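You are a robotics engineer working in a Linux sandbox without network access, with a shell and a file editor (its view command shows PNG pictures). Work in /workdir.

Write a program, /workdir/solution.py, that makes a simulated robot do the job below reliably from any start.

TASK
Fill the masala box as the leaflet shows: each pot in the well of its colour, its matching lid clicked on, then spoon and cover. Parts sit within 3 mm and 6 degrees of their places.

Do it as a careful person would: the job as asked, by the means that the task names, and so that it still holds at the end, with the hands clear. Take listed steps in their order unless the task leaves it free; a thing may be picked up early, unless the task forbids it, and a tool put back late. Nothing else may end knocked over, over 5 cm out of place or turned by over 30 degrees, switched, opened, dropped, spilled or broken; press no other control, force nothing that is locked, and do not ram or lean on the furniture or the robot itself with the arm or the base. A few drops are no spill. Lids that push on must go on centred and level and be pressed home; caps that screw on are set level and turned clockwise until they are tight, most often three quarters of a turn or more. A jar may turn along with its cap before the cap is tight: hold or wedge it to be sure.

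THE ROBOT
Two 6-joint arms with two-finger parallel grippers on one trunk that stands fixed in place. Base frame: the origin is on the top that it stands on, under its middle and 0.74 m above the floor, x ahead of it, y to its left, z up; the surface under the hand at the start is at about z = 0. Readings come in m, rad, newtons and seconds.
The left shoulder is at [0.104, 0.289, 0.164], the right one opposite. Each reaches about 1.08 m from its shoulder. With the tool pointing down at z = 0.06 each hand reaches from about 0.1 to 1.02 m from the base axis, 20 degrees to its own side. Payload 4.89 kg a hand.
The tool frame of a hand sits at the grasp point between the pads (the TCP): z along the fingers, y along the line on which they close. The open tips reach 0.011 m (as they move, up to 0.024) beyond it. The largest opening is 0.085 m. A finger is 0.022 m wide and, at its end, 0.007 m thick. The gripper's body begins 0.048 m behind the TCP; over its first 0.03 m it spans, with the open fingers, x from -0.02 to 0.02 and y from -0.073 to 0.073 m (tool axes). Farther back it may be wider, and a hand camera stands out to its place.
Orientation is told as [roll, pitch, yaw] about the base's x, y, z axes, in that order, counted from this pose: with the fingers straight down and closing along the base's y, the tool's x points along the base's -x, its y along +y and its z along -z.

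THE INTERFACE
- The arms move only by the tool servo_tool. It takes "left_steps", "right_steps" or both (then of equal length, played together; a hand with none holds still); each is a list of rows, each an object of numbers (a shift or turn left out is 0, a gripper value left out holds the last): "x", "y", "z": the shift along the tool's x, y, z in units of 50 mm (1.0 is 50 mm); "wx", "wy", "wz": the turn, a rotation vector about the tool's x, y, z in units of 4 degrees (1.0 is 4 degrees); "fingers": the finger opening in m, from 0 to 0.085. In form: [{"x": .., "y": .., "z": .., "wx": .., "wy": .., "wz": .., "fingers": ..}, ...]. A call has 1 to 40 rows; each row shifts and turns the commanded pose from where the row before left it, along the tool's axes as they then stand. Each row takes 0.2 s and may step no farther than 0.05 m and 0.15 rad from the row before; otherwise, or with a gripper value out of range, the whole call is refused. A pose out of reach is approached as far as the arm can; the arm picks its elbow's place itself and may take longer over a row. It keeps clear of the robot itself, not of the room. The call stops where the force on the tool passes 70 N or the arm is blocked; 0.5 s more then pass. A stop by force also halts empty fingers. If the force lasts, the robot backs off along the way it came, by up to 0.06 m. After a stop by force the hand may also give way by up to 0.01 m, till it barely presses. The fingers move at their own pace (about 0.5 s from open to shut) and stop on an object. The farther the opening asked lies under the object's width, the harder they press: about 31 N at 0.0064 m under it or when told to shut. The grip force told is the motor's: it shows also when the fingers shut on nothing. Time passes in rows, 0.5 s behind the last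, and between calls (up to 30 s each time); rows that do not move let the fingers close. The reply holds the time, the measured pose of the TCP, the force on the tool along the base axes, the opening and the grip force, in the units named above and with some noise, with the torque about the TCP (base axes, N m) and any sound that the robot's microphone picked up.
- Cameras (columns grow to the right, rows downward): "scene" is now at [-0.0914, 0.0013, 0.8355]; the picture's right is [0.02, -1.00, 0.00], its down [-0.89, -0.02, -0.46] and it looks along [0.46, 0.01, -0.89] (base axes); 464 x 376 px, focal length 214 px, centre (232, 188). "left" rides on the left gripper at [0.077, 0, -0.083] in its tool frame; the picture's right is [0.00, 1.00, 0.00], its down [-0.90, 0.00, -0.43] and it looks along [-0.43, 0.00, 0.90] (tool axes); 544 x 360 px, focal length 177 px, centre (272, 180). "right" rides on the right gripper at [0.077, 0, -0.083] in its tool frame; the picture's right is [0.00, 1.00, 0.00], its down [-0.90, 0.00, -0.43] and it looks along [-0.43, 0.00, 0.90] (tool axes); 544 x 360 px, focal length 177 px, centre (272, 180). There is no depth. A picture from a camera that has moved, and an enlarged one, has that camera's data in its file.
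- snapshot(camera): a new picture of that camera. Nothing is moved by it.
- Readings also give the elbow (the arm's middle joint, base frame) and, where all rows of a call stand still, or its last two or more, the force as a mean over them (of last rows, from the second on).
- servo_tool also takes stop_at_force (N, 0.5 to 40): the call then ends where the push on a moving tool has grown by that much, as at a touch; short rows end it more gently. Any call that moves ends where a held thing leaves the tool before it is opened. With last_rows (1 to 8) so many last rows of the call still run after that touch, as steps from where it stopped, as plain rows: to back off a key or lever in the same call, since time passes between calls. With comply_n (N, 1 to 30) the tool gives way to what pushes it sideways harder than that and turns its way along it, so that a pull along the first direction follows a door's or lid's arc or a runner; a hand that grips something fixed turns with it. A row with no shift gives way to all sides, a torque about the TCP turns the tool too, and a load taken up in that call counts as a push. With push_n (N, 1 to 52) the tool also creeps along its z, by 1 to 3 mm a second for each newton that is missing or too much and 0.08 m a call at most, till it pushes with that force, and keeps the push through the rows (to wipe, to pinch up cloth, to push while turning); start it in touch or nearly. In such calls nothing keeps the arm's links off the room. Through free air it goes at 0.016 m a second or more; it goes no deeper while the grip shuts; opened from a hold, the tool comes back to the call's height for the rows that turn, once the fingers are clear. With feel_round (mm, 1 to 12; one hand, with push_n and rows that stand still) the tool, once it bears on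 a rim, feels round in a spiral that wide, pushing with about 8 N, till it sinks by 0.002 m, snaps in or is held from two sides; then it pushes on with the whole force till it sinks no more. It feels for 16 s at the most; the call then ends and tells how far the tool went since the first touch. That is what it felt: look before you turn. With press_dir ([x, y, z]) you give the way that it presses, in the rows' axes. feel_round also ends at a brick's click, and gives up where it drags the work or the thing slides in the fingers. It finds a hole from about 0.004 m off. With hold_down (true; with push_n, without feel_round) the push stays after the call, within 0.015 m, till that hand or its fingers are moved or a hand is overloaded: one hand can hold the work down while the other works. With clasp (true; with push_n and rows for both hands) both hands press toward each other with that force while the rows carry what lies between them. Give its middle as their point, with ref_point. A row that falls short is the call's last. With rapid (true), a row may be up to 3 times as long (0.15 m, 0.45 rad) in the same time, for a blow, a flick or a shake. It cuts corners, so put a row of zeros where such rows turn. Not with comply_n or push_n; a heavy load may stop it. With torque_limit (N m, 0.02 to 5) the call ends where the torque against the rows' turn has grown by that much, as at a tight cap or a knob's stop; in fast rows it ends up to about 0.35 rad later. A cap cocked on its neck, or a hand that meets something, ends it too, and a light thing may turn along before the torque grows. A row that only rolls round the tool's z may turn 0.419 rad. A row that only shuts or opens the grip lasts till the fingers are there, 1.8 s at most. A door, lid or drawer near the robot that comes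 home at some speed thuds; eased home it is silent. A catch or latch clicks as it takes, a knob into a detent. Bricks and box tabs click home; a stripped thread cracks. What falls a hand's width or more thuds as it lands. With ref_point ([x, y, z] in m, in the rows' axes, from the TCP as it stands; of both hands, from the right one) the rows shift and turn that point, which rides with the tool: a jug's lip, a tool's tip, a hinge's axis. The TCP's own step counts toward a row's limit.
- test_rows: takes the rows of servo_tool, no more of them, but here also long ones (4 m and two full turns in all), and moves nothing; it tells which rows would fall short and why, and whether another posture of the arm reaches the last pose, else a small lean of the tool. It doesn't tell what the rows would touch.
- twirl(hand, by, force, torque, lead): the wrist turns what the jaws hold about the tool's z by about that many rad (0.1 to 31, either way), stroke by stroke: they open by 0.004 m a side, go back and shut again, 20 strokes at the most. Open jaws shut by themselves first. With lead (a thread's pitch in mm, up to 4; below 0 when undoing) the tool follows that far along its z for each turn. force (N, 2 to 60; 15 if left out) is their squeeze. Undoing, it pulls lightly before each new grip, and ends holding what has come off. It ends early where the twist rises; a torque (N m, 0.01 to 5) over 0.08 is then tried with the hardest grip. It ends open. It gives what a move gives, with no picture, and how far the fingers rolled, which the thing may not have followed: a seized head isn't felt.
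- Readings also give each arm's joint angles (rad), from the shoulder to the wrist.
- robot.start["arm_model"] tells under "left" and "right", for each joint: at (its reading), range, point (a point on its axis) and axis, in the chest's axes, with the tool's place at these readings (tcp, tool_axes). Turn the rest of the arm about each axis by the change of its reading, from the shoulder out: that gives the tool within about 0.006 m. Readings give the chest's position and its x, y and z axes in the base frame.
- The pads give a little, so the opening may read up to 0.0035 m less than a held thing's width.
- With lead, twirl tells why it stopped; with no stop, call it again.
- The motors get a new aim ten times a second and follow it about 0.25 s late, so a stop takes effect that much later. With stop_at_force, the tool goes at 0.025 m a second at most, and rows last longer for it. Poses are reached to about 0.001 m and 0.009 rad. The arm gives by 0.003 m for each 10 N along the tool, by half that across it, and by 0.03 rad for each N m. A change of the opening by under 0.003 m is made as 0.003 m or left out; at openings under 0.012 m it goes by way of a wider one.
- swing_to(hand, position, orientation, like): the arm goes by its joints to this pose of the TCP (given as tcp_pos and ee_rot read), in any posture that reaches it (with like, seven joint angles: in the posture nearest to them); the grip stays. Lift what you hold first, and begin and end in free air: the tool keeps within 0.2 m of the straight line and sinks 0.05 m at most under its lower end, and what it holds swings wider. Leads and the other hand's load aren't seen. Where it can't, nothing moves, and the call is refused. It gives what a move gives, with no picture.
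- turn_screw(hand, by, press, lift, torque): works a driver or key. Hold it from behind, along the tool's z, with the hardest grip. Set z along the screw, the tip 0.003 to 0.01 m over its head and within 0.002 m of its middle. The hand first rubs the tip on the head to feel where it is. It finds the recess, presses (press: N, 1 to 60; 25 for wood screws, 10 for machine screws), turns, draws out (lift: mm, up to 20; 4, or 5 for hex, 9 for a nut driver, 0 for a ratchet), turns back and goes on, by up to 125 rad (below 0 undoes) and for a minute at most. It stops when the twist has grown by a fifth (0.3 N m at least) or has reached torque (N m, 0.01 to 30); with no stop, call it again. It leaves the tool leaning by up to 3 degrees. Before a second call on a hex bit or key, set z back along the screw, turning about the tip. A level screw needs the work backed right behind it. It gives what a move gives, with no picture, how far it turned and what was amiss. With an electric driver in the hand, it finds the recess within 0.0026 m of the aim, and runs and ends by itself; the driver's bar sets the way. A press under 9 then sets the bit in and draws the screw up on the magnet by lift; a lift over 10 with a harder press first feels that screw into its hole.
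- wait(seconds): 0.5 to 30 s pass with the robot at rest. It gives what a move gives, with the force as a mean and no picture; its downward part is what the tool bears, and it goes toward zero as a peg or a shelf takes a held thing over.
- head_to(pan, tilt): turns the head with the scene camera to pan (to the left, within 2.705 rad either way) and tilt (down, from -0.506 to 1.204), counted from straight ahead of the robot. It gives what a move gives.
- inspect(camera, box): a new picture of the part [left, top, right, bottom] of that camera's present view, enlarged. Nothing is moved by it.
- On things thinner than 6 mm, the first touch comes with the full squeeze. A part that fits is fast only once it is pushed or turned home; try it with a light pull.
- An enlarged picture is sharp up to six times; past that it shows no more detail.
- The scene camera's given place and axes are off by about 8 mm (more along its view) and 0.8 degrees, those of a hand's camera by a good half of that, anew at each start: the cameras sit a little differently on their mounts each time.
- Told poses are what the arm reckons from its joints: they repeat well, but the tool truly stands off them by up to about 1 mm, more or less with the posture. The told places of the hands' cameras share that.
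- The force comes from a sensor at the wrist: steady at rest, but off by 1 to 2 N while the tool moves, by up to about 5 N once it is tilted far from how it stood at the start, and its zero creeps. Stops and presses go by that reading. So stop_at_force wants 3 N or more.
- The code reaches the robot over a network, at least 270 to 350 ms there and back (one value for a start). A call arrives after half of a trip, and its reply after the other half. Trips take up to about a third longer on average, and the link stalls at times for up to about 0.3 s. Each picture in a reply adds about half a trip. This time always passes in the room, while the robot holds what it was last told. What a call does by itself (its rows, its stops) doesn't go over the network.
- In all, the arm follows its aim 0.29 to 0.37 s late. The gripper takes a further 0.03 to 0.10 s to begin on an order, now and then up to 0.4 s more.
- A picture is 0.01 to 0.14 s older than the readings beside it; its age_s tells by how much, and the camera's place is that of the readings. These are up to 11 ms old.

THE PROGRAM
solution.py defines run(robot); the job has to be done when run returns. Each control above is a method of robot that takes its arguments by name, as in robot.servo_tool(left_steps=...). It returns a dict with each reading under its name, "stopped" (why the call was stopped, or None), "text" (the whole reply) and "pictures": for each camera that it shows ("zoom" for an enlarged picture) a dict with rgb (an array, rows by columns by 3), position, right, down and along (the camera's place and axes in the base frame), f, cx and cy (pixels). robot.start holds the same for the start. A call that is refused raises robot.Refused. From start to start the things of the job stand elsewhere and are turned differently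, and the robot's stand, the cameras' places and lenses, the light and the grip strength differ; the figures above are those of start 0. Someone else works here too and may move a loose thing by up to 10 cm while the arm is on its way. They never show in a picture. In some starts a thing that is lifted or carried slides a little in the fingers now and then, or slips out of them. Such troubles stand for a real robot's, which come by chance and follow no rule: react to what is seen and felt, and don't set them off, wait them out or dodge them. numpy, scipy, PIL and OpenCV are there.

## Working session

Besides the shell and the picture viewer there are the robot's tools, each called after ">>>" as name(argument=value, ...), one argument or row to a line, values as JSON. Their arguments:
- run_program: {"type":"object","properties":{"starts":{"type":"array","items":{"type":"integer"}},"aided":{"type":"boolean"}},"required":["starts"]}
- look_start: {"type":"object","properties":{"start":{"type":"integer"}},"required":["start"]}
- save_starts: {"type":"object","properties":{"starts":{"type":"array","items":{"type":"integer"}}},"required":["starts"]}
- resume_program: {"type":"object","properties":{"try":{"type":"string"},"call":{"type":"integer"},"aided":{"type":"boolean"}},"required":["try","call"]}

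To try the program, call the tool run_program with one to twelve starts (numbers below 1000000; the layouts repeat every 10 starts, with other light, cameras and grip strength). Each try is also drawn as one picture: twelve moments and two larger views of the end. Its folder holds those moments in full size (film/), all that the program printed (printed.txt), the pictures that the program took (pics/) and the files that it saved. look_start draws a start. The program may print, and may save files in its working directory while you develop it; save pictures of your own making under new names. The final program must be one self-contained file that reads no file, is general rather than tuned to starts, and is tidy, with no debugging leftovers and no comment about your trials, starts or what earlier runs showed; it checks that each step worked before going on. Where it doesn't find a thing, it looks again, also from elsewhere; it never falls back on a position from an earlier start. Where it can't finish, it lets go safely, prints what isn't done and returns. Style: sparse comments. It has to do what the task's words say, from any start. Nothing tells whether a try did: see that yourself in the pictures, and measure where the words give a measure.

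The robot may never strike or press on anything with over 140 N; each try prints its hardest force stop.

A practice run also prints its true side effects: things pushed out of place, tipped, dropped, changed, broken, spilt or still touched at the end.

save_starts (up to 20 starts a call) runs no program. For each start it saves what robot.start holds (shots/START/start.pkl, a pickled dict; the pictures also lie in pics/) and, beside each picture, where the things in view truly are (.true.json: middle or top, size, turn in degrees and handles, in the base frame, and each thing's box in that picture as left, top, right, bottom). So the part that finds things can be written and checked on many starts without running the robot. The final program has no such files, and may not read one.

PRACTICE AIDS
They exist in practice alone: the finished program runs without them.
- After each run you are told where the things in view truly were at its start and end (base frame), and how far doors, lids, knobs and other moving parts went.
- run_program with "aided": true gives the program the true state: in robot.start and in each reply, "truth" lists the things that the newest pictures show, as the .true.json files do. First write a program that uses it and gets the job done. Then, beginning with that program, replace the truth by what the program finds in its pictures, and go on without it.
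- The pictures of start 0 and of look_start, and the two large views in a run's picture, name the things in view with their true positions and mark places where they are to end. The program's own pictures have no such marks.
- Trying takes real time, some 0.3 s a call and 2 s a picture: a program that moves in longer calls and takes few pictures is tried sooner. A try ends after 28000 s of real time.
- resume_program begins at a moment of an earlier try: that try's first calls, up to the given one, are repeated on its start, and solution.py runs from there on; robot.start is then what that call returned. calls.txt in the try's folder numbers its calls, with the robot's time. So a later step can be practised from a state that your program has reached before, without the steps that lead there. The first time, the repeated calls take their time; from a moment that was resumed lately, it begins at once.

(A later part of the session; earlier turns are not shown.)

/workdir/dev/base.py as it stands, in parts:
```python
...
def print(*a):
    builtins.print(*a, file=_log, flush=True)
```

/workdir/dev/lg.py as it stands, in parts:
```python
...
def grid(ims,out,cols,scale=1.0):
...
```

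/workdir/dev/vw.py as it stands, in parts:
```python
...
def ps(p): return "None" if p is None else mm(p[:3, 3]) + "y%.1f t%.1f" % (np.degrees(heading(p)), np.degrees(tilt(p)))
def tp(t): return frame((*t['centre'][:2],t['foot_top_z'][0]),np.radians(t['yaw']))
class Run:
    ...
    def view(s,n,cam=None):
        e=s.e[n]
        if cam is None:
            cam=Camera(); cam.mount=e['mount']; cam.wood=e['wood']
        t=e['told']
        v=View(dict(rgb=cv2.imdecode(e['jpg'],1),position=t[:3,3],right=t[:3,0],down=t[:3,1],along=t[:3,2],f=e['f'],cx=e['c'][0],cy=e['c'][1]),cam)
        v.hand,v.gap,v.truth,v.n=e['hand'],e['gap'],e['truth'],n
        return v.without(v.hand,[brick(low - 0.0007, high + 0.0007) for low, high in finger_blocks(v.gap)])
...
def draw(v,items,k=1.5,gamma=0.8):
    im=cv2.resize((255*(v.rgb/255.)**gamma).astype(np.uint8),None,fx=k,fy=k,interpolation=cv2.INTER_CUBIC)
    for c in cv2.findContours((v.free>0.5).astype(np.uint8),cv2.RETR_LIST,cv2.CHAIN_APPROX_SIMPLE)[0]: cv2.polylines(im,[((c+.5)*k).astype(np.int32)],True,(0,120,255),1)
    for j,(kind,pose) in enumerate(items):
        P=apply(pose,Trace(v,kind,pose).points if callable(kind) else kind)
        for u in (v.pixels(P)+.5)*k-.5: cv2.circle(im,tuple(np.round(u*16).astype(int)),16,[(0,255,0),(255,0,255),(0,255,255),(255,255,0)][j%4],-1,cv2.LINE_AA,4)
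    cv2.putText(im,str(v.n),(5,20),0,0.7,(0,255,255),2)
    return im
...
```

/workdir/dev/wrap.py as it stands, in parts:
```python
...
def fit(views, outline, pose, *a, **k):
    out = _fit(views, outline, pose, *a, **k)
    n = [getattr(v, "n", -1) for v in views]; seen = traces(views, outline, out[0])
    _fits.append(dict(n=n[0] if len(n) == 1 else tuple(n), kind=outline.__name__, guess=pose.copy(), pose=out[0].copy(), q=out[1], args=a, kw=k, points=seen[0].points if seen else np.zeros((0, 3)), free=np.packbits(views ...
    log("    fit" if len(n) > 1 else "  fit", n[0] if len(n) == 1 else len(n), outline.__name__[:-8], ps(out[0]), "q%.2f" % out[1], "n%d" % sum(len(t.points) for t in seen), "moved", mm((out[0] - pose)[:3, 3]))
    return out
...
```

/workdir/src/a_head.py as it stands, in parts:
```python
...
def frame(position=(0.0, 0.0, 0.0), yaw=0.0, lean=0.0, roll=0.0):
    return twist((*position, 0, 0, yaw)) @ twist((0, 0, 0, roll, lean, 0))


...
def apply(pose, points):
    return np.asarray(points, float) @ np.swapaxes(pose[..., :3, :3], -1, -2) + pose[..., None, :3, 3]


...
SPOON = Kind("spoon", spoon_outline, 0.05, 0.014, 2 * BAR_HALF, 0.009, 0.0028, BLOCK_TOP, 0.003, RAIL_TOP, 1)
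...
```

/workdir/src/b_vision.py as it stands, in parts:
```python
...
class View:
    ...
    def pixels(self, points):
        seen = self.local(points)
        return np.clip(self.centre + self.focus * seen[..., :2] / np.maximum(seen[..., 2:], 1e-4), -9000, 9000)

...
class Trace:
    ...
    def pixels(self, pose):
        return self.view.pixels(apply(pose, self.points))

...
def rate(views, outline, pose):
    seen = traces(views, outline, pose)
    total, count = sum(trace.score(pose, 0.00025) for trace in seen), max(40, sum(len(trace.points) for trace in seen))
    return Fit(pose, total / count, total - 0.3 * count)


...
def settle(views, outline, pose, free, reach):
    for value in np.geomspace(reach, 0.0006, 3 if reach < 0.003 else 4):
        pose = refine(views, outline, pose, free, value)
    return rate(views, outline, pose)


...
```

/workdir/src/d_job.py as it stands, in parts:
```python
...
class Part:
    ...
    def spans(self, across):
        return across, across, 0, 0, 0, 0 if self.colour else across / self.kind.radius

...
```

```bash
cd /workdir; sed -n 360,704p src/d_job.py
```

```text
        raise Setback(f"the {part} was not found")

    def locate(self, part):
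        if part is not self.cover:
            last = shifted(self.box, (0, 0.3, 0)) if part.pose is None else part.pose
            self.survey(part.setbacks)
            if part.lost or part.fallen:
                self.hunt(part, last)
            return
        self.work_with(self.right)
        if not part.fallen or not self.sits(self.view_box([(0, 0, 0.2)], 0.17), part):
            part.pose = self.seek(cover_outline, COVER_PATTERN, part.pose, 0.04 * part.fallen, 0.22 * part.fallen)
            part.lost, self.cover_place = False, self.cover_place if part.fallen else part.pose

    # Planning

    def far_edge(self):
        if self.tray is None:
            return self.box[0, 3] + 0.18
        return max(apply(self.tray, tray_outline(None)[:, :3])[:, 0].max(), self.box[0, 3] + BOX_HALF)

    def leaflet(self):
        """Points on the leaflet, which leans back behind the work."""
        y, z = ground((self.box[1, 3], 0), 0.3, 0.015).reshape(-1, 2).T
        return np.c_[self.far_edge() + 0.015 + 0.2 * z, y, z][z >= 0]

    def obstacles(self, part):
        """Points on everything but this part."""
        box = [slab(BLOCK_HALF, BLOCK_TOP, 0.006), rectangle(BOX_HALF, PLINTH_TOP, 0.005)[:, :3],
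               rectangle(SLOT_HALF, RAIL_TOP, 0.004, SLOT)[:, :3]]
        clouds = [apply(self.box, np.vstack(box)), self.leaflet()]
        if self.tray is not None:
            clouds += [apply(self.tray, rectangle(np.subtract(TRAY_HALF, inset), TRAY_RIM, 0.003)[:, :3])
                       for inset in (0, 0.004)]
        return np.vstack(clouds + [apply(other.pose, skin(other.kind)) for other in self.parts
                                   if other is not part and other.pose is not None])

    def free_spots(self, part):
        spots = ground((0.33, self.box[1, 3] + 0.1), 0.33, 0.03).reshape(-1, 2)
        spots = spots[(spots[:, 0] > 0.22) & (spots[:, 0] < self.far_edge() - 0.06)]
        room = KDTree(self.obstacles(part)[:, :2]).query(spots)[0].clip(max=part.kind.radius + 0.04)
        return spots[np.argsort(0.05 * np.linalg.norm(spots - self.arm.pose[:2, 3], axis=1) - room)[:8]]

    @staticmethod
    def choose(arm, part, ways, points, costs=None):
        """Of these ways for the hand, the handiest with room round it that the arm can follow."""
        options = []
        for way, cost in zip(ways, costs or itertools.repeat(0)):
            rooms = [clearance(pose, part.fingers, points) for pose in way if arm.suits(pose)]
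            if len(rooms) == len(way) and rooms[0] > 0.003:
                hand, posture = way[-1], arm.posture(way[-1])
                repeats = sum(apart(hand, old) < 0.02 and tilt(relative(hand, old)) < 0.3
                              and abs(heading(relative(hand, old))) < 0.3 for old in part.tried)
                options.append((cost + 400 * max(0, 0.005 - min(rooms)) + 1.2 * tilt(hand) + 0.7 * repeats
                                + 20 * max(0, 0.285 - np.linalg.norm(posture[:2])) + 0.15 * abs(heading(hand))
                                + 0.05 * abs(posture[3] - arm.posture(arm.pose)[3]), way))
        for _, way in sorted(options, key=lambda option: option[0])[:30]:
            if arm.can_go(*way):
                part.tried.append(way[-1])
                return way[-1]
        raise NoWay(f"the hand cannot get there with the {part}")

    # Handling

    def fill(self):
        """Bring in the small parts in their order, till a last look shows them all in their seats."""
        while waiting := [part for part in self.small if not part.done]:
            self.attend(max(waiting, key=lambda part: part.held is not None or part.fallen))
            if all(part.done for part in self.small):
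                self.persist(lambda attempt: self.audit())

    def attend(self, part):
        """Take a part from where it stands as far as it will go."""
        try:
            if part.lost:
                self.locate(part)
            if part.seated is None:
                if part.held is None:
                    self.pick(part)
                if tilt(part.held) > SIDEWAYS:
                    self.hand_over(part)
                self.place(part)
                self.examine(part)
            if not part.done:
                self.click(part)
        except Setback as setback:
            part.setbacks += 1
            self.withdraw(part)
            if part.setbacks >= PATIENCE:
                raise
            if isinstance(setback, NoWay) or part.setbacks % 3 == 0:
                with contextlib.suppress(Setback):
                    if part.held is not None:
                        self.put_back(part)
                    elif part is self.spoon and not part.lost and part.pose[2, 3] < PLINTH_TOP:
                        self.draw_out(part)

    def withdraw(self, part):
        arm = self.arm
        if part.held is not None and not arm.holds(part.kind):
            here = arm.pose @ part.held
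            part.pose = shifted(here, np.clip((part.pose - here)[:3, 3], -0.05, 0.05))
            part.held, part.lost, part.fallen = None, True, True
        elif part.held is None and 0.004 < arm.gap < part.opening - 0.003:
            arm.grip(part.opening)
        if arm.pose[2, 3] < 0.12:
            arm.move(*approach(arm.aim)[1::-1], step=0.02)

    def spot(self, part, span):
        """Look closely at a part that lies as and where it was last seen."""
        def outline(eye):
            return (part.kind.outline(eye @ lying[:3, :3]).reshape(-1, 3) @ lying[:3, :3].T).reshape(-1, 6)

        lying = relative(levelled(part.pose), part.pose)
        views = [self.arm.look(part.surroundings(part.pose, span + 0.008))]
        found = fit(views, outline, levelled(part.pose), part.spans(span), max(0.001, span / 6), (2,))
        if not (found.support > 0.35 if part.fallen else part.looks_right(views, found)):
            part.lost = True
            raise Setback(f"the {part} is not where it was")
        part.pose = found.pose @ lying

    def pick(self, part):
        far = part is self.cover or np.linalg.norm(part.pose[:2, 3] - self.left.foot) > 0.75
        self.work_with(arm := self.right if far else self.left)
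        ways, costs = [], []
        for hand, off_middle, top_free in part.grasps():
            held = relative(hand, part.pose)
            direct = tilt(held) < STEEP and any(map(arm.suits, part.settings(self.box @ part.seat, held)))
            ways.append(approach(hand))
            costs.append(10 * off_middle + (0 if direct else 0.8 if top_free else 2))
        grasp = relative(part.pose, self.choose(arm, part, ways, self.obstacles(part), costs))
        arm.travel(approach(part.pose @ grasp)[0], fingers=part.opening)
        self.spot(part, 0.006)
        _, above, hand = approach(part.pose @ grasp)
        arm.reach(above, stop_at_force=5)
        arm.move(hand, step=0.003, stop_at_force=4)
        if arm.pose[2, 3] > hand[2, 3] + 0.002:
            raise Setback(f"the fingers met something beside the {part}")
        self.spot(part, 0.003)
        self.close_on(arm, part)
        away, above, _ = approach(arm.aim)
        arm.reach(above, arm.beyond_shoulder(away, part.kind.radius), step=0.02)

    @staticmethod
    def close_on(arm, part):
        held = part.in_hand(arm.pose)
        arm.grip(0)
        if not arm.holds(part.kind):
            part.lost = part.held is None
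            raise Setback(f"the fingers missed the {part}")
        part.held, part.presses, part.tried = held, 0, []
        part.fallen = part.clicked = False

    def weigh_up(self, part, view):
        """See how the part lies in the fingers; it may have slid."""
        free = [0, 1, 2] if part.colour else [0, 1, 2, 5]
        if part is self.cover:
            searches = [((0.006, 0.006, 0.006, 0.02, 0.2, 0.04), 0.003)]
        else:
            searches = [((0.009, 0, 0.009, 0, swing), 0.0015) for swing in (0, 0.3)]
        found = track([view], part.kind.outline, self.arm.pose @ part.held, free, *searches)
        if not self.arm.holds(part.kind) or found.support < 0.3:
            raise Setback(f"the {part} was not seen in the fingers")
        part.held = relative(self.arm.pose, found.pose)

    def hand_over(self, part):
        """Pass a part that is held by its side or foot to the other hand, which takes it by its top."""
        if round(part.held[1, 2]):
            raise NoWay(f"a finger covers the top of the {part}")
        giver, taker = self.arm, self.idle
        side = np.sign(pitch(part.held))
        offer = frame((0.355 - 0.025 * side, giver.sign * (0.025 - 0.085 * side), 0.35),
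                      -side * giver.sign * np.pi / 4, side * np.pi / 2 - pitch(part.held))
        try:
            self.stand_aside(taker, fingers=part.opening)
            giver.travel(offer, 0.2)
            self.weigh_up(part, giver.look(part.surroundings(giver.pose @ part.held, 0.015)))
            part.pose = giver.pose @ part.held
            points = apply(giver.pose, hand_skin(part.fingers))
            ways = [[hand @ frame(0.06 * UP), hand] for hand in part.top_grasps()
                    if clearance(hand, part.fingers, points) > 0.002]
            grasp = relative(part.pose, self.choose(taker, part, ways, points))
            taker.travel(part.pose @ grasp @ frame(0.06 * UP))
            for span in (0.006, 0.003):
                views = [taker.look(part.surroundings(part.pose, 0.015))]
                found = track(views, part.kind.outline, part.pose, [0, 1, 2], ((span, span, span), 0.001))
                if found.support < 0.3:
                    raise Setback(f"the {part} was not seen in the other hand")
                part.pose = found.pose
                taker.reach(part.pose @ grasp, step=0.01, stop_at_force=6)
            self.close_on(taker, part)
            giver.grip(part.opening)
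            self.arm, self.idle = taker, giver
            taker.reach(taker.aim @ frame(0.07 * UP), step=0.015)
        except Setback:
            if self.idle is taker and apart(taker.pose, giver.pose) < 0.06:
                taker.grip(part.opening)
                taker.move(taker.aim @ frame(0.07 * UP), step=0.015)
            for arm in (taker, giver):
                self.stand_aside(arm)
            raise
        finally:
            self.park(self.idle)

    def place(self, part):
        arm = self.arm
        hands = [hand for hand in part.settings(self.box @ part.seat, part.held) if tilt(hand) < STEEP + 0.1]
        hand = self.choose(arm, part, [[part.hover(hand), hand] for hand in hands], self.obstacles(part))
        home, hover = relative(self.box, hand @ part.held), part.hover(hand)
        arm.travel(hover, hover[2, 3])
        view = arm.look(np.vstack([part.surroundings(arm.pose @ part.held, 0.01),
                                   apply(self.box @ home, drum(0.07, 0.02))]))
        self.weigh_up(part, view)
        views = [self.behind(view)]
        self.follow_box(views)
        seat = self.box @ home
        if part.kind is LID:
            pot = self.pots[part.colour]
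            if not self.sits(views, pot):
                raise Setback(f"the {pot} was not seen in its well")
            seat[:2, 3] = pot.pose[:2, 3]
        above = raised(seat @ np.linalg.inv(part.held), CARRY - part.kind.seat)
        arm.reach(above, step=0.03)
        arm.trim(above, part.held)
        self.lower(part, seat)
        self.let_go(part)

    def lower(self, part, seat):
        """Set the held part into its seat. Where it stands on the rim, feel round; the spoon would slide along."""
        arm, kind = self.arm, part.kind
        step, force = (0.002, 5) if kind is LID else (0.003, 7)
        arm.heard = ""
        arm.move(raised(arm.aim, kind.seat - CARRY - 0.002), step=step, stop_at_force=force)
        for width in (None,) if kind is SPOON else (2, 4, None):
            if not arm.holds(kind):
                raise Setback(f"the {part} slipped out")
            if (arm.pose @ part.held)[2, 3] < kind.seat + kind.astray:
                return
            view = arm.look(part.surroundings(arm.pose @ part.held, 0.07))
            self.weigh_up(part, view)
            pose = arm.pose @ part.held
            if pose[2, 3] < kind.seat + kind.astray:
                return
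            in_place = rate([self.behind(view)], self.box_outline, self.box).support > 0.3
            if not width or not in_place or pose[2, 3] > kind.rim + 0.003 or apart(pose, seat) > 0.003:
                raise Setback(f"the {part} did not go in")
            arm.play([{}] * 3, push_n=8, feel_round=width, press_dir=(-arm.pose[2, :3] * TOOL_AXES).tolist())

    def let_go(self, part):
        """Open the fingers and rise. The part counts as fallen till it is seen."""
        part.pose, part.held, part.lost, part.fallen = self.arm.pose @ part.held, None, True, True
        self.arm.grip(part.opening)
        self.arm.reach(*approach(self.arm.aim)[1::-1], step=0.03)

    def put_back(self, part):
        """Set the held part down in a free place, upright or tipping that way if it will go so, to take it anew."""
        arm, hands = self.arm, part.settings(self.cover_place, part.held)
        if part is not self.cover:
            lean = np.clip(-pitch(part.held), -0.58, 0.58) * (tilt(part.held) < SIDEWAYS)
            roll = 0.65 * round(part.held[1, 2])
            low = apply(frame(lean=lean, roll=roll) @ part.held, skin(part.kind))[:, 2].min()
            hands = [frame((*spot, 0.003 - low), arm.plane(spot - arm.foot) + turn, lean, roll)
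                     for spot in self.free_spots(part) for turn in (-1.9, -1.2, 1.2, 1.9)]
        hand = self.choose(arm, part, [[raised(hand, CARRY), hand] for hand in hands], self.obstacles(part))
        arm.travel(raised(hand, CARRY), hand[2, 3] + CARRY)
        arm.move(raised(hand, -0.006), step=0.003, stop_at_force=5)
        if arm.pose[2, 3] > hand[2, 3] + 0.008 and part is not self.spoon:
            arm.move(raised(hand, CARRY))
            raise Setback(f"the place for the {part} is not free")
        self.let_go(part)
        part.fallen = tilt(part.pose) > 0.1

    def draw_out(self, spoon):
        """Slide the spoon away from what hems it in, with the shut finger tips on its handle."""
        def crowding(shift):
            way = body + np.linspace(0, shift, 9)[:, None]
            return np.sum((KDTree(points[:, :2]).query(way[..., :2])[0] + 0.002) ** -2)

        arm, points, body = self.arm, self.obstacles(spoon), apply(spoon.pose, skin(SPOON))
        yaws = np.arctan2(*spoon.pose[1::-1, 0]) + np.arange(4) * np.pi / 2
        top = apply(spoon.pose, [BAR_HALF * UP])[0] + (BAR_HALF + tip_reach(0)) * UP
        hand = self.choose(arm, spoon, [approach(frame(top, yaw)) for yaw in yaws[::2]], points)
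        arm.travel(approach(hand)[0], fingers=0)
        arm.reach(raised(hand, 0.012), stop_at_force=4)
        arm.move(raised(hand, -0.006), step=0.002, stop_at_force=3)
        shift = min((0.04 * frame(yaw=yaw)[:3, 0] for yaw in yaws), key=crowding)
        arm.move(shifted(raised(arm.pose, -0.001), shift), step=0.005, stop_at_force=8)
        arm.move(raised(arm.pose, 0.07))
        spoon.lost = spoon.fallen = True

    def examine(self, part):
        """See from above whether the part sits in its seat."""
        part.seated, part.lost, part.fallen = None, True, True
        views = [self.arm.look(part.surroundings(part.pose, 0 if part is self.cover else 0.06))]
        self.follow_box([views[0].without(part.pose, pieces(part.kind))])
        if not self.sits(views, part):
            raise Setback(f"the {part} does not sit in its place")

    def click(self, lid):
        """Press a lid home with the shut finger tips. One that is home already bears them without a click."""
        def press(yaw):
            return frame((*lid.pose[:2, 3], LID.seat + LID.height + tip_reach(0)), yaw)

        arm = self.arm
        if arm.gap < LID.width or tilt(arm.pose) > 0.05 or apart(arm.pose, lid.pose) > 0.01:
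            ways = [approach(press(yaw)) for yaw in np.arange(-3, 3.1, 0.5)]
            arm.travel(approach(self.choose(arm, lid, ways, self.obstacles(lid)))[0], fingers=lid.opening)
            self.examine(lid)
        hand = press(heading(arm.pose))
        arm.reach(raised(hand, 0.02), fingers=0)
        arm.move(raised(hand, -0.006), step=0.002, stop_at_force=3)
        proud = abs(arm.pose[2, 3] - hand[2, 3])
        if proud < 0.003:
            arm.play([{"z": 0.04}] * 6 + [{}] * 3)
            if "snap" not in arm.heard:
                arm.play([{"z": 0.04}] * 3 + [{}] * 3)
                lid.presses += proud < 0.002
        arm.move(raised(arm.pose, 0.05))
        if "snap" not in arm.heard and lid.presses < 2:
            raise Setback(f"the {lid} did not click")
        lid.clicked, arm.heard = True, ""

    def give_up(self):
        """Set down what is held and lift the hands clear."""
        arm = self.arm
        for part in self.parts:
            if part.held is not None:
                with contextlib.suppress(Setback):
                    self.put_back(part)
            if part.held is not None:
                arm.move(raised(arm.pose, -arm.pose[2, 3]), step=0.003, stop_at_force=5)
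                arm.grip(part.opening)
        arm.move(raised(arm.pose, max(0, 0.2 - arm.pose[2, 3])))


def run(robot):
    job = Job(robot)
    try:
        job.do()
    except (Setback, robot.Refused) as reason:
        job.give_up()
        undone = ", ".join(str(part) for part in job.parts if not part.done)
        print(f"Stopped: {reason}. Not done: {undone or 'nothing'}.")
    else:
        print("The box is filled and covered.")
```

```bash
cd /workdir; cat src/c_arm.py; sed -n 66,95p src/b_vision.py; cat dev/vw.py dev/wrap.py dev/d_spoon.py dev/mk.sh dev/sp.sh dev/sum.sh dev/show.sh
```

```text
# Moving

def tip_reach(gap):
    """How far the finger tips stand out beyond the TCP."""
    return np.interp(gap, (0.014, 0.03, 0.046, 0.053, 0.063, 0.085), (0.0242, 0.0234, 0.0216, 0.0204, 0.018, 0.0108))


def finger_blocks(gap):
    """The fingers and the palm as boxes (low and high corner) in the hand's frame."""
    y, z = gap / 2, -tip_reach(gap)
    finger = np.array([[(-0.011, y, z), (0.011, y + 0.0075, z + 0.019)],
                       [(-0.011, y, z + 0.019), (0.011, y + 0.014, z + 0.038)],
                       [(-0.02, y - 0.002, z + 0.036), (0.02, 0.05 + 0.27 * gap, 0.078)]])
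    return np.sort(np.vstack([finger, finger * (1, -1, 1), [[(-0.03, -0.045, 0.055), (0.03, 0.045, 0.08)]]]), axis=1)


def hand_blocks(gaps):
    """The fingers at each of these openings, the wrist and the camera."""
    body = [[(-0.045, -0.045, 0.06), (0.045, 0.045, 0.3)], [(-0.105, -0.045, 0.065), (-0.03, 0.045, 0.13)]]
    return np.vstack([body] + [finger_blocks(gap) for gap in gaps])


def hand_skin(blocks):
    return np.vstack([list(itertools.product(*(np.linspace(a, b, int((b - a) / 0.007) + 2) for a, b in block.T)))
                      for block in blocks])


def clearance(hand, blocks, points):
    """The least distance from the hand's blocks to these points, or to a plane just under the table."""
    floor = hand[2, 3] + (blocks * hand[2, :3]).min(1).sum(1).min() + 0.003
    local = apply(np.linalg.inv(hand), points)
    local = local[(np.abs(local[:, :2]) < 0.12).all(1) & (local[:, 2] > -0.04)]
    outside = np.maximum(blocks[:, :1] - local, local - blocks[:, 1:])
    return (np.linalg.norm(outside.clip(0), axis=2) + outside.max(2).clip(max=0)).min(initial=floor)


class Arm:
    WRIST, SIDE_STEP, NEAREST, TURN_LIMIT = 0.242, 0.134, 0.255, 2.9
    STEP = np.repeat([0.001, np.radians(0.5)], 3)
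    EYE = frame((-0.077, 0, 0.083), np.pi / 2) @ twist((0, 0, 0, np.radians(154.46), 0, 0))

    def __init__(self, robot, side):
        self.robot, self.side, self.sign = robot, side, 1 if side == "left" else -1
        self.foot = np.add(robot.start["chest position"], robot.start["arm_model"][side]["point"][0])[:2]
        self.camera, self.bias, self.eye, self.heard = Camera(), np.zeros(3), self.EYE, ""
        self.ties = np.c_[np.diag([0.25, 0.25, 0.1, 0.1, 0.1]), np.zeros(5)]
        self.lens = View(robot.start["pictures"][side], self.camera)
        self.note(robot.start)
        self.sight(self.lens)

    def note(self, reply, aim=None):
        """Take the readings. The motors follow their aim in whole steps, so the aim is kept beside the pose."""
        turn = Rotation.from_euler("xyz", reply[self.side + "_ee_rot"]).as_rotvec()
        self.reading = np.array(reply[self.side + "_tcp_pos"])
        self.pose = twist((*(self.reading + self.bias), *turn))
        lead = np.zeros(6) if aim is None else np.clip(offset(self.pose, aim), -self.STEP, self.STEP)
        self.aim = self.pose @ twist(0.8 * lead)
        self.gap = reply[self.side + "_finger_gap"]
        self.heard += str(reply.get("heard") or "")

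    def sight(self, view):
        """Fit how the camera's told place differs from the readings: by a level shift and by one in the hand."""
        pose = view.told @ np.linalg.inv(self.EYE)
        self.ties = np.vstack([self.ties, np.c_[np.eye(3, 2), pose[:3, :3], pose[:3, 3] - self.reading]])
        shifts = np.linalg.lstsq(self.ties[:, :5], self.ties[:, 5], rcond=None)[0]
        bias, self.eye = np.r_[shifts[:2], 0], frame(shifts[2:]) @ self.EYE
        self.pose, self.aim, self.bias = view.told @ np.linalg.inv(self.eye), shifted(self.aim, bias - self.bias), bias

    def look(self, points=None):
        """A picture from the hand's camera, enlarged round these points, with the fingers masked."""
        if points is None:
            picture = self.robot.snapshot(camera=self.side)["pictures"][self.side]
        else:
            self.lens.told = self.pose @ self.eye
            picture = self.robot.inspect(camera=self.side, box=self.lens.window(points))["pictures"]["zoom"]
        view = View(picture, self.camera)
        self.sight(view)
        return view.without(self.pose, [brick(low - 0.0007, high + 0.0007) for low, high in finger_blocks(self.gap)])

    @staticmethod
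    def row(before, after):
        step = offset(before, after) * np.r_[TOOL_AXES / 0.05, TOOL_AXES / np.radians(4)]
        return dict(zip(("x", "y", "z", "wx", "wy", "wz"), map(float, step)))

    def play(self, rows, aim=None, **options):
        reply = self.robot.servo_tool(**{self.side + "_steps": rows}, **options)
        self.note(reply, None if reply["stopped"] else aim)
        return reply["stopped"]

    def grip(self, opening):
        self.play([{"fingers": float(opening)}], self.aim)

    def move(self, *poses, step=0.049, fingers=None, **options):
        """Go through these poses in straight lines. Gives the reason if it was stopped."""
        way = [self.aim]
        for pose in poses:
            start, delta = way[-1], offset(way[-1], pose)
            count = int(max(np.linalg.norm(delta[:3]) / step, np.linalg.norm(delta[3:]) / 0.14)) + 1
            way += [start @ twist(delta * share) for share in np.arange(1, count + 1) / count]
        extra = {} if fingers is None else {"fingers": float(fingers)}
        for first in range(0, len(way) - 1, 40):
            some = way[first:first + 41]
            if stopped := self.play([self.row(a, b) | extra for a, b in itertools.pairwise(some)], some[-1], **options):
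                return stopped
        return None

    def reach(self, *poses, **options):
        stopped = self.move(*poses, **options)
        miss = offset(self.pose, poses[-1])
        if stopped or np.linalg.norm(miss[:3]) > 0.006 or np.linalg.norm(miss[3:]) > 0.05:
            raise Setback(f"the {self.side} hand did not arrive ({stopped or 'it fell short'})")

    def trim(self, pose, held):
        """Make up for a motor step by which the held part misses its place."""
        steps = np.round(((pose - self.pose) @ held)[:3, 3] @ self.pose[:3, :3] / self.STEP[:3])
        if steps[:2].any():
            self.move(self.aim @ frame(steps * self.STEP[:3]))

    def holds(self, kind):
        return abs(self.gap - kind.width) < 0.004

    def beyond_shoulder(self, pose, radius):
        """The pose shifted outward till a load of this radius is clear of the arm's own shoulder."""
        out = pose[:2, 3] - self.foot
        return shifted(pose, (*out * max(0, (self.SIDE_STEP + radius) / np.linalg.norm(out) - 1), 0))

    def wrist(self, pose):
        return pose[:2, 3] + self.WRIST * pose[:2, 2] - self.foot

    def plane(self, wrist):
        """The heading at which the last joint is in the middle of its range."""
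        return np.arctan2(wrist[1], wrist[0]) + self.sign * np.arcsin(min(1, self.SIDE_STEP / np.linalg.norm(wrist)))

    def posture(self, pose):
        wrist = self.wrist(pose)
        return np.r_[wrist, pose[2, 3], wrap(heading(pose) - self.plane(wrist)), leaning(pose)]

    def suits(self, pose):
        posture = self.posture(pose)
        return np.linalg.norm(posture[:2]) >= self.NEAREST and abs(posture[3]) < self.TURN_LIMIT

    def route(self, goal, height):
        """A way up to a safe height, round the front of the arm's own foot and down to the goal."""
        ends = [raised(pose, max(0, height - pose[2, 3])) for pose in (self.aim, goal)]
        a, b = map(self.posture, ends)
        nearest = min(0.29, np.linalg.norm(a[:2]), np.linalg.norm(b[:2]))
        count = int(max(np.linalg.norm((b - a)[:3]) / 0.035, np.abs(b - a)[3:].max() / 0.11)) + 1
        bulge = 0.2 * max(0, abs(np.arctan2(a[1], a[0]) - np.arctan2(b[1], b[0])) - 2)
        way = []
        for share in np.arange(1, count) / count:
            values = a + share * (b - a)
            wrist = values[:2] + (bulge * np.sin(np.pi * share), 0)
            wrist *= max(1, nearest / np.linalg.norm(wrist))
            pose = frame((0, 0, 0), self.plane(wrist) + values[3], *values[4:])
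            way.append(shifted(pose, (*(wrist - self.wrist(pose)), values[2])))
        return [ends[0], *way, ends[1], goal]

    def travel(self, goal, height=0.12, **options):
        self.reach(*self.route(goal, height), **options)

    def can_go(self, *poses):
        way = [self.aim, *self.route(poses[0], 0.12)[:-1:3], *poses]
        rows = [self.row(a, b) for a, b in itertools.pairwise(way)]
        return "fall short" not in self.robot.test_rows(**{self.side + "_steps": rows})["text"]
    def pixels(self, points):
        seen = self.local(points)
        return np.clip(self.centre + self.focus * seen[..., :2] / np.maximum(seen[..., 2:], 1e-4), -9000, 9000)

    def scale(self, pose):
        """Pixels per metre at a part."""
        return self.focus / max(self.local(pose[:3, 3])[2], 0.05)

    def window(self, points):
        """The box of the picture to enlarge so as to show these points."""
        size = np.array(self.rgb.shape[1::-1])
        pixels = np.clip(self.pixels(points), 0, size)
        low, high = pixels.min(0), pixels.max(0)
        extent = size * np.clip(((high - low) / size).max(), 1 / 6, 1)
        corner = np.clip((low + high - extent) / 2, 0, size - extent)
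        return [int(round(value)) for value in (*corner, *(corner + extent))]

    def without(self, pose, solids):
        """The same view with these convex solids masked."""
        view = copy.copy(self)
        view.free, view.likenesses = self.free.copy(), {}
        for solid in solids:
            points = apply(pose, solid)
            if self.local(points)[:, 2].min() > 0.005:
                cv2.fillConvexPoly(view.free, cv2.convexHull(self.pixels(points).astype(np.int32)), 0)
        return view

    def sees(self, points):
        return sample(self.free, self.pixels(points)) > 0.99

import sys,time,pickle,glob
from lg import grid
exec(''.join(open('/workdir/src/'+f).read() for f in ('a_head.py','b_vision.py','c_arm.py','d_job.py')))
np.set_printoptions(precision=2,suppress=True,linewidth=200)
def mm(v): return "(" + ",".join("%.1f" % (x * 1e3) for x in np.ravel(v)) + ")"
def ps(p): return "None" if p is None else mm(p[:3, 3]) + "y%.1f t%.1f" % (np.degrees(heading(p)), np.degrees(tilt(p)))
def tp(t): return frame((*t['centre'][:2],t['foot_top_z'][0]),np.radians(t['yaw']))
class Run:
    def __init__(s,name):
        d=pickle.load(open(f'/workdir/runs/{name}/views.pkl','rb')); s.e={e['n']:e for e in d['views']}; s.fits=d['fits']
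    def view(s,n,cam=None):
        e=s.e[n]
        if cam is None:
            cam=Camera(); cam.mount=e['mount']; cam.wood=e['wood']
        t=e['told']
        v=View(dict(rgb=cv2.imdecode(e['jpg'],1),position=t[:3,3],right=t[:3,0],down=t[:3,1],along=t[:3,2],f=e['f'],cx=e['c'][0],cy=e['c'][1]),cam)
        v.hand,v.gap,v.truth,v.n=e['hand'],e['gap'],e['truth'],n
        return v.without(v.hand,[brick(low - 0.0007, high + 0.0007) for low, high in finger_blocks(v.gap)])
    def of(s,n): return [f for f in s.fits if f['n']==n]
def draw(v,items,k=1.5,gamma=0.8):
    im=cv2.resize((255*(v.rgb/255.)**gamma).astype(np.uint8),None,fx=k,fy=k,interpolation=cv2.INTER_CUBIC)
    for c in cv2.findContours((v.free>0.5).astype(np.uint8),cv2.RETR_LIST,cv2.CHAIN_APPROX_SIMPLE)[0]: cv2.polylines(im,[((c+.5)*k).astype(np.int32)],True,(0,120,255),1)
    for j,(kind,pose) in enumerate(items):
        P=apply(pose,Trace(v,kind,pose).points if callable(kind) else kind)
        for u in (v.pixels(P)+.5)*k-.5: cv2.circle(im,tuple(np.round(u*16).astype(int)),16,[(0,255,0),(255,0,255),(0,255,255),(255,255,0)][j%4],-1,cv2.LINE_AA,4)
    cv2.putText(im,str(v.n),(5,20),0,0.7,(0,255,255),2)
    return im
if __name__=='__main__':
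    cols=int(sys.argv[1]); k=float(sys.argv[2]); ims=[]
    for a in sys.argv[3:]:
        if 'start' in a: r=Run(a); continue
        n=int(a); v=r.view(n); F=r.of(n)
        if F: v.free=np.unpackbits(F[-1]['free'])[:v.free.size].reshape(v.free.shape).astype(np.float32)
        ims.append(draw(v,[(f['points'],f['pose']) for f in F],k))
    grid(ims,'a.png',cols)


# ---- dev only ----
import pickle as _pickle, traceback as _tb, builtins as _bi, time as _time
_log = open("dev.txt", "w"); _views = []; _state = dict(n=0, t=0.0, truth={}); _fits = []; _dumps = []
def log(*a):
    _bi.print(f"[{_state['n']} {_state['t']:.0f}s]", *a, file=_log, flush=True)
def mm(v): return "(" + ",".join("%.1f" % (x * 1e3) for x in np.ravel(v)) + ")"
def ps(p): return "None" if p is None else mm(p[:3, 3]) + "y%.1f t%.1f" % (np.degrees(heading(p)), np.degrees(tilt(p)))
class Spy:
    def __init__(s, robot):
        s._r = robot; s.start = robot.start; s.Refused = robot.Refused; s._see(robot.start)
        if "left" not in robot.start.get("pictures", {}) or "scene" not in robot.start["pictures"]:
            s.start = {**robot.start, **robot.wait(seconds=0.5)}
            s.start["pictures"] = {c: robot.snapshot(camera=c)["pictures"][c] for c in ("scene", "left", "right")}; _state["n"] += 4
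    def _see(s, r):
        _state["t"] = r.get("time_s", _state["t"])
        for t in r.get("truth", []) or []: _state["truth"][t["name"]] = t
    def __getattr__(s, name):
        def call(**k):
            r = getattr(s._r, name)(**k); _state["n"] += 1; s._see(r)
            if name == "servo_tool":
                side = "left" if "left_steps" in k else "right"
                opts = " ".join(f"{a}={np.round(b, 2)}" for a, b in k.items() if not a.endswith("_steps"))
                extra = {a[:40]: str(b)[:90] for a, b in r.items() if a not in s.start and a != "truth" and "joints allow" not in a and "mean force" not in a and not a.startswith("stopped in")}
                log("   mv", side[0], len(k[side + "_steps"]), opts, mm(r[side + "_tcp_pos"]), "%.2f %.2f %.2f" % tuple(r[side + "_ee_rot"]), "F", r[side + "_wrist_force"], "gap", r[side + "_finger_gap"], r[side + "_grasp_force"], ("STOP " + r["stopped"].split(": ", 1)[-1][:90].replace("the force on the tool changed by as much as was asked; the commanded pose now lies on the ", "touch")) if r["stopped"] else "", extra or "")
            elif name == "test_rows" and "fall short" in r["text"]:
                log("   test", r["text"][:160].replace("\n", " "))
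            return r
        return call
_look = Arm.look
def _spy_look(self, *a, **k):
    view = _look(self, *a, **k)
    view.n = _state["n"]
    _views.append(dict(n=view.n, side=self.side, jpg=cv2.imencode(".png", view.rgb)[1], told=view.told.copy(), f=view.focus, c=view.centre + 0.5, hand=self.pose.copy(), gap=self.gap, mount=self.camera.mount.copy(), wood=self.camera.wood.copy(), truth=dict(_state["truth"])))
    return view
Arm.look = _spy_look
_fit = fit
def fit(views, outline, pose, *a, **k):
    out = _fit(views, outline, pose, *a, **k)
    n = [getattr(v, "n", -1) for v in views]; seen = traces(views, outline, out[0])
    _fits.append(dict(n=n[0] if len(n) == 1 else tuple(n), kind=outline.__name__, guess=pose.copy(), pose=out[0].copy(), q=out[1], args=a, kw=k, points=seen[0].points if seen else np.zeros((0, 3)), free=np.packbits(views[0].free > 0.5)))
    log("    fit" if len(n) > 1 else "  fit", n[0] if len(n) == 1 else len(n), outline.__name__[:-8], ps(out[0]), "q%.2f" % out[1], "n%d" % sum(len(t.points) for t in seen), "moved", mm((out[0] - pose)[:3, 3]))
    return out
_track = track
def track(views, outline, pose, *a, **k):
    out = _track(views, outline, pose, *a, **k)
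    log("  track", getattr(views[0], "n", -1), outline.__name__[:-8], ps(out[0]), "q%.2f" % out[1], "moved", mm((out[0] - pose)[:3, 3]))
    return out
def _setback(self, *a):
    Exception.__init__(self, *a); log("SETBACK", *a)
Setback.__init__ = _setback
_jobs = []
def _hook(name, after=None):
    old = getattr(Job, name)
    def new(self, *a, **k):
        if not _jobs: _jobs.append(self)
        if after is None: log("==", name, *[x for x in a if isinstance(x, (Part, int))])
        t = _time.process_time(); out = old(self, *a, **k)
        if after: after(self, out, _time.process_time() - t, *a)
        return out
    setattr(Job, name, new)
for _n in ("attend", "click", "adjust", "survey", "audit", "put_back", "hunt", "hand_over", "draw_out"): _hook(_n)
def _name(part):
    N = dict(zip(WELLS, ("turmeric", "chilli", "fenugreek", "cumin", "mustard", "salt", "rock salt")))
    return {"pot": N.get(part.colour, "") + " pot", "lid": part.colour + " spice lid", "spoon": "wooden spice spoon", "cover": "masala box cover"}[part.kind.name]
def _truth(part):
    t = _state["truth"].get(_name(part))
    return "" if t is None else "true %s f%.0f y%.0f t%.0f" % (mm(t["centre"]), 1e3 * t["foot_top_z"][0], t["yaw"], t["tilt"])
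def _mid(part, pose): return mm(apply(pose, [part.kind.height / 2 * UP])) + "t%.0f" % np.degrees(tilt(pose))
_hook("adjust", lambda j, o, t, n: log(" calib %.0fs" % t, j.arm.side, mm(offset(np.eye(4), j.arm.camera.mount)), ps(j.box), np.round(j.arm.camera.wood, 2)))
_hook("take_stock", lambda j, o, t, v: log(" stock %.0fs" % t, "tray", ps(j.tray), "lost:", "; ".join(str(p) for p in j.small if p.lost)))
_hook("search", lambda j, o, t, part, centre, half: log(" SEARCH %.0fs" % t, part, mm(centre[:2, 3]), half, "views", _last[0], len(o), *[_mid(part, p) for p in o[:2]], _truth(part)))
_last = [0]
_hook("look_round", lambda j, o, t, *a: _last.__setitem__(0, [v.n for v in o]))
_ch = Job.choose
def _choose(arm, part, ways, points, *a):
    t = _time.process_time(); o = _ch(arm, part, ways, points, *a)
    log(" chose %.0fs" % (_time.process_time() - t), arm.side, ps(o), "room", mm(clearance(o, part.fingers, points)), "r", mm(np.linalg.norm(arm.wrist(o))), "rel %.0f" % np.degrees(pitch(relative(o, part.pose))))
    return o
Job.choose = staticmethod(_choose)
_wu = Job.weigh_up
def _weigh(self, part, view):
    old = part.held; _wu(self, part, view); d = offset(old, part.held)
    log(" SLID" if np.linalg.norm(d[:3]) > 0.002 or np.linalg.norm(d[3:]) > 0.05 else " held", part, mm(d), _truth(part))
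Job.weigh_up = _weigh
_lw = Job.lower
def _lower(self, part, seat):
    arm = self.arm
    log(" over", part, mm(offset(seat, arm.pose @ part.held)[:2])); _lw(self, part, seat); log(" down", part, mm(offset(seat, arm.pose @ part.held)))
Job.lower = _lower
_hook("examine", lambda j, o, t, part: log(" SEATED", part, mm((part.seated - part.seat)[:3, 3]), "y%.1f" % np.degrees(heading(part.seated)), _truth(part)))
_LIMIT = 2600
_att = Job.attend
def _attend(self, part):
    if _state["t"] > _LIMIT or part.setbacks > 7: raise Setback("dev limit")
    return _att(self, part)
Job.attend = _attend
_run = run
def run(robot):
    try:
        _run(Spy(robot))
    except Exception:
        log(_tb.format_exc()); _bi.print("CRASH", _tb.format_exc()[-500:])
    finally:
        _pickle.dump(dict(views=_views, fits=_fits, dumps=_dumps), open("views.pkl", "wb"))


# ---- dev only: lay the spoon by the tray's rim, or let it go over the box, on purpose ----
_LIMIT = 6000
_plan = ["rim"] + ["drop"] * 5
_place2 = Job.place
_rng = []
def _bad_place(self, part):
    if part is not self.spoon or not _plan:
        return _place2(self, part)
    if not _rng: _rng.append(np.random.default_rng(int(abs(self.robot.start["left_tcp_pos"][0]) * 1e4)))
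    todo, arm = _plan.pop(0), self.arm
    part.setbacks = 0
    if todo == "drop":
        hands = part.settings(self.box @ part.seat, part.held)
        hand = self.choose(arm, part, [[part.hover(hand), hand] for hand in hands], self.obstacles(part))
        hover = part.hover(hand); arm.travel(hover, hover[2, 3])
        arm.reach(shifted(hover, (*_rng[0].uniform(-0.05, 0.05, 2), 0)))
    else:
        tray = self.tray if abs(heading(self.tray)) < 1.5 else self.tray @ frame(yaw=np.pi)
        hand = tray @ frame((-TRAY_HALF[0] - 0.0135, -0.05, 0.008), -np.pi / 2) @ np.linalg.inv(part.held)
        arm.travel(raised(hand, 0.06)); arm.reach(hand, step=0.01)
    arm.grip(0.023)
    log("DROPPED", part, "at", mm(relative(self.box, arm.pose)[:3, 3]))
    raise Setback("dropped on purpose")
Job.place = _bad_place
#!/bin/bash
# mk.sh [extra files...] : build solution.py
cd /workdir; cat src/a_head.py src/b_vision.py src/c_arm.py "$@" > solution.py; python3 -m py_compile solution.py && wc -l solution.py
#!/bin/bash
r=$1; shift
for s in "$@"; do echo "=== $s"; n=$(grep -n "== attend spoon" runs/${r}_start$s/dev.txt | head -1 | cut -d: -f1); tail -n +$n runs/${r}_start$s/dev.txt | grep -E "DROPPED|SEARCH|SETBACK|SEATED|hand_over|put_back|draw_out${MORE:+|$MORE}" | grep -v purpose | dev/show.sh | sed -E 's/([0-9])\.[0-9]([,)])/\1\2/g; s/ views \[([0-9]+)[^]]*\]/ v\1/; s/ r \([0-9]+\)//; s/the fingers met something beside the spoon/MET/; s/ [0-9]+s\]/]/; s/SEARCH [0-9]+s spoon/S/; s/(\)t[0-9]+) \([-0-9,]+\)t[0-9]+/\1/; s/SETBACK/!/' | cut -c1-110; done
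#!/bin/bash
# sum.sh RUN start... : the main events
r=$1; shift
for s in "$@"; do echo "--- $s"; grep -E "DROPPED|SEARCH|SETBACK|hand_over|put_back|draw_out|SLID|Trace|Error${MORE:+|$MORE}" /workdir/runs/${r}_start$s/dev.txt | grep -v "on purpose" | sed -E 's/([0-9])\.[0-9]([,)])/\1\2/g; s/ views \[([0-9]+)[^]]*\]/ v\1/; s/ +/ /g' | cut -c1-${W:-170}; done
#!/bin/bash
sed -E 's/  mv / mv /; s/\{"?.?(left|right)(_mean| joints).*$//; s/stopped in row ([0-9]+) \([a-z]+ hand\): the force on the tool changed.*/STOP row \1/; s/\{.name.: [^,]*, //; s/.size.: \[[^]]*\], //; s/ +/ /g' "$@"
```

```bash
cd /workdir; awk -F'[][ ]' '$2>=625 && $2<=660' runs/031_start206/dev.txt | dev/show.sh | grep -v "^\[[0-9 s]*\] mv" | cut -c1-170 | head -60
```

```text
[626 1284s] fit 626 spoon (266.6,-44.9,81.0)y84.9 t0.1 q0.77 n50 moved (-0.6,0.4,-1.1)
[626 1284s] fit 626 spoon (266.5,-45.4,82.5)y84.7 t1.7 q0.77 n50 moved (-0.8,-0.1,0.5)
[626 1284s] track 626 spoon (266.8,-45.0,81.1)y85.2 t0.1 q0.77 moved (-0.5,0.3,-1.0)
[626 1284s] held spoon (0.3,0.5,-1.0,-0.0,-0.0,-12.1) true (267.0,-46.0,88.0) f80 y86 t0
[626 1284s] fit 626 box (203.9,-21.8,0.0)y86.1 t0.0 q0.72 n115 moved (0.4,-1.0,0.0)
[626 1284s] track 626 box (203.9,-21.5,0.0)y86.1 t0.0 q0.71 moved (0.4,-0.8,0.0)
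[627 1286s] over spoon (0.2,0.1)
[628 1291s] down spoon (0.0,-0.4,0.6,-2.0,1.7,-0.9)
[631 1294s] fit 631 box (204.2,-21.5,0.0)y86.1 t0.0 q0.73 n107 moved (0.3,-0.0,0.0)
[631 1294s] track 631 box (204.2,-21.5,0.0)y86.1 t0.0 q0.73 moved (0.3,-0.0,0.0)
[631 1294s] fit 631 sunk (272.8,8.8,38.0)y87.3 t0.0 q0.85 n102 moved (0.4,-0.1,0.0)
[631 1294s] SEATED spoon (-0.1,-0.4,0.0) y1.2 true (273.0,8.0,45.0) f38 y87 t0
[631 1294s] == audit
[635 1304s] fit 2 box (203.7,-21.0,0.0)y86.1 t0.0 q0.72 n456 moved (-0.5,0.5,0.0)
[635 1304s] track 633 box (203.7,-21.0,0.0)y86.1 t0.0 q0.72 moved (-0.5,0.5,0.0)
[635 1304s] fit 2 sunk (275.4,9.3,38.0)y91.7 t0.0 q0.71 n204 moved (3.4,-0.1,0.0)
[635 1304s] fit 2 sunk (260.5,-90.5,58.0)y86.1 t0.0 q0.70 n225 moved (-0.6,0.6,0.0)
[635 1304s] fit 2 sunk (264.0,-88.8,20.0)y86.1 t0.0 q0.35 n229 moved (3.0,2.3,0.0)
[635 1304s] fit 2 sunk (204.6,43.9,58.0)y86.1 t0.0 q0.78 n203 moved (0.4,-1.2,0.0)
[635 1304s] fit 2 sunk (202.6,47.7,20.0)y86.1 t0.0 q0.34 n214 moved (-1.6,2.6,0.0)
[635 1304s] fit 2 sunk (200.4,-21.8,58.0)y86.1 t0.0 q0.62 n195 moved (0.6,-1.0,-0.0)
[635 1304s] fit 2 sunk (198.6,-22.6,20.0)y86.1 t0.0 q0.31 n207 moved (-1.2,-1.9,0.0)
[635 1304s] fit 2 sunk (195.6,-86.0,58.0)y86.1 t0.0 q0.52 n212 moved (0.4,0.6,0.0)
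[635 1304s] fit 2 sunk (192.7,-88.8,20.0)y86.1 t0.0 q0.28 n222 moved (-2.5,-2.2,0.0)
[635 1304s] fit 2 sunk (138.4,49.0,58.0)y86.1 t0.0 q0.65 n195 moved (0.1,-0.6,0.0)
[635 1304s] fit 2 sunk (140.7,47.3,20.0)y86.1 t0.0 q0.40 n214 moved (2.3,-2.3,0.0)
[635 1304s] fit 2 sunk (134.1,-16.3,58.0)y86.1 t0.0 q0.70 n187 moved (0.2,-0.1,0.0)
[635 1304s] fit 2 sunk (136.7,-17.1,20.0)y86.1 t0.0 q0.37 n198 moved (2.9,-0.9,0.0)
[635 1304s] fit 2 sunk (130.4,-82.8,58.0)y86.1 t0.0 q0.73 n208 moved (1.0,-0.7,0.0)
[635 1304s] fit 2 sunk (132.5,-82.6,20.0)y86.1 t0.0 q0.35 n217 moved (3.2,-0.5,0.0)
[635 1304s] == attend spoon
[635 1304s] == survey 2
[635 1304s] == audit
[639 1313s] fit 2 box (203.6,-20.9,0.0)y86.0 t0.0 q0.73 n458 moved (-0.1,0.1,0.0)
[639 1313s] track 637 box (203.6,-20.9,0.0)y86.0 t0.0 q0.73 moved (-0.1,0.1,0.0)
[639 1313s] fit 2 sunk (260.3,-90.5,58.0)y86.0 t0.0 q0.68 n225 moved (-0.6,0.6,0.0)
[639 1313s] fit 2 sunk (264.2,-89.0,20.0)y86.0 t0.0 q0.35 n229 moved (3.3,2.1,-0.0)
[639 1313s] fit 2 sunk (204.5,44.0,58.0)y86.0 t0.0 q0.79 n205 moved (0.3,-1.2,-0.0)
[639 1313s] fit 2 sunk (202.9,47.9,20.0)y86.0 t0.0 q0.32 n217 moved (-1.2,2.7,-0.0)
[639 1313s] fit 2 sunk (200.2,-21.7,58.0)y86.0 t0.0 q0.61 n196 moved (0.6,-1.0,0.0)
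[639 1313s] fit 2 sunk (196.8,-23.6,20.0)y86.0 t0.0 q0.34 n207 moved (-2.8,-3.0,-0.0)
[639 1313s] fit 2 sunk (195.4,-85.9,58.0)y86.0 t0.0 q0.50 n214 moved (0.3,0.6,0.0)
[639 1313s] fit 2 sunk (192.4,-88.6,20.0)y86.0 t0.0 q0.28 n224 moved (-2.6,-2.1,0.0)
[639 1313s] fit 2 sunk (138.3,49.1,58.0)y86.0 t0.0 q0.65 n194 moved (-0.0,-0.6,0.0)
[639 1313s] fit 2 sunk (140.8,47.5,20.0)y86.0 t0.0 q0.38 n212 moved (2.5,-2.2,-0.0)
[639 1313s] fit 2 sunk (133.8,-16.2,58.0)y86.0 t0.0 q0.69 n186 moved (0.1,-0.1,-0.0)
[639 1313s] fit 2 sunk (136.6,-17.3,20.0)y86.0 t0.0 q0.35 n198 moved (2.8,-1.2,0.0)
[639 1313s] fit 2 sunk (130.2,-82.7,58.0)y86.0 t0.0 q0.73 n209 moved (0.9,-0.8,0.0)
[639 1313s] fit 2 sunk (127.4,-79.3,20.0)y86.0 t0.0 q0.34 n219 moved (-1.8,2.6,-0.0)
[654 1332s] fit 7 tray (352.8,291.4,0.0)y0.0 t0.0 q0.79 n400 moved (-1.2,1.4,0.0)
[654 1332s] fit 7 tray (352.7,185.7,0.0)y-0.1 t0.0 q0.32 n378 moved (-1.3,-0.3,0.0)
[654 1332s] fit 7 spoon (315.2,-23.9,1.7)y-96.8 t0.0 q0.40 n294 moved (3.2,0.1,-0.3)
[654 1332s] fit 7 spoon (315.3,-24.4,0.9)y90.9 t0.0 q0.38 n301 moved (3.3,-0.4,-1.1)
[654 1332s] fit 7 spoon (315.8,-46.8,-2.0)y-96.9 t0.0 q0.42 n264 moved (5.8,3.2,-4.0)
[654 1332s] fit 7 spoon (310.5,-43.4,6.5)y90.4 t0.0 q0.34 n281 moved (0.5,6.6,4.5)
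[654 1332s] fit 7 spoon (259.1,35.7,1.3)y89.2 t0.0 q0.34 n332 moved (3.1,-6.3,-0.7)
[654 1332s] fit 7 spoon (259.6,36.4,0.9)y-96.7 t0.0 q0.30 n327 moved (3.6,-5.6,-1.1)
[654 1332s] fit 7 spoon (318.3,4.2,0.3)y89.0 t0.0 q0.38 n363 moved (4.3,2.2,-1.7)
[654 1332s] fit 7 spoon (317.7,8.3,1.3)y-96.6 t0.0 q0.40 n340 moved (3.7,6.3,-0.7)
[654 1332s] stock 4s tray (352.8,291.4,0.0)y0.0 t0.0 lost: spoon
```

```bash
cd /workdir/dev; cat > n1.py <<'EOF'
from vw import *
r=Run('031_start206'); V=[r.view(633),r.view(635)]
T=V[0].truth
box=tp([t for n,t in T.items() if 'masala box' == n][0]) if 'masala box' in T else None
print(list(T)[:30])
sp=Part(SPOON)
box=frame((.2037,-.021,0),np.radians(86.1))
f=fit(V,sp.sunk_outline,box@sp.seat,sp.spans(0.004)); print(ps(f.pose),f.support,f.evidence)
g=settle(V,sp.sunk_outline,box@sp.seat,[0,1,5],0.0012); print(ps(g.pose),g.support,g.evidence)
for v in V:
    print(rate([v],sp.sunk_outline,f.pose)[1:],rate([v],sp.sunk_outline,g.pose)[1:])
ims=[]
for v in V:
    im=draw(v,[(sp.sunk_outline,f.pose),(sp.sunk_outline,g.pose)],4)
    c=(v.pixels(apply(g.pose,[(0,0,0.006)]))[0]*4).astype(int)
    ims.append(cv2.copyMakeBorder(im,400,400,400,400,0)[c[1]+400-260:c[1]+400+260,c[0]+400-330:c[0]+400+330].copy())
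grid(ims,'a.png',2)
EOF
python3 n1.py
```

```text
['masala box base', 'turmeric pot', 'chilli pot', 'fenugreek pot', 'cumin pot', 'mustard pot', 'salt pot', 'rock salt pot', 'masala box cover', 'yellow spice lid', 'red spice lid', 'green spice lid', 'black spice lid', 'white spice lid', 'pink spice lid', 'leaflet', 'wooden spice spoon', 'brown spice lid']
(275.4,9.3,38.0)y91.7 t0.0 0.706579003826017 82.94211678050749
(273.0,9.3,38.0)y88.0 t0.0 0.6898559202366299 79.53060772827251
(np.float64(0.6986636645782396), np.float64(40.663693786980446)) (np.float64(0.6644455700482276), np.float64(37.17344814491922))
(np.float64(0.7144943430737943), np.float64(42.27842299352703)) (np.float64(0.7152662704250323), np.float64(42.35715958335331))
```

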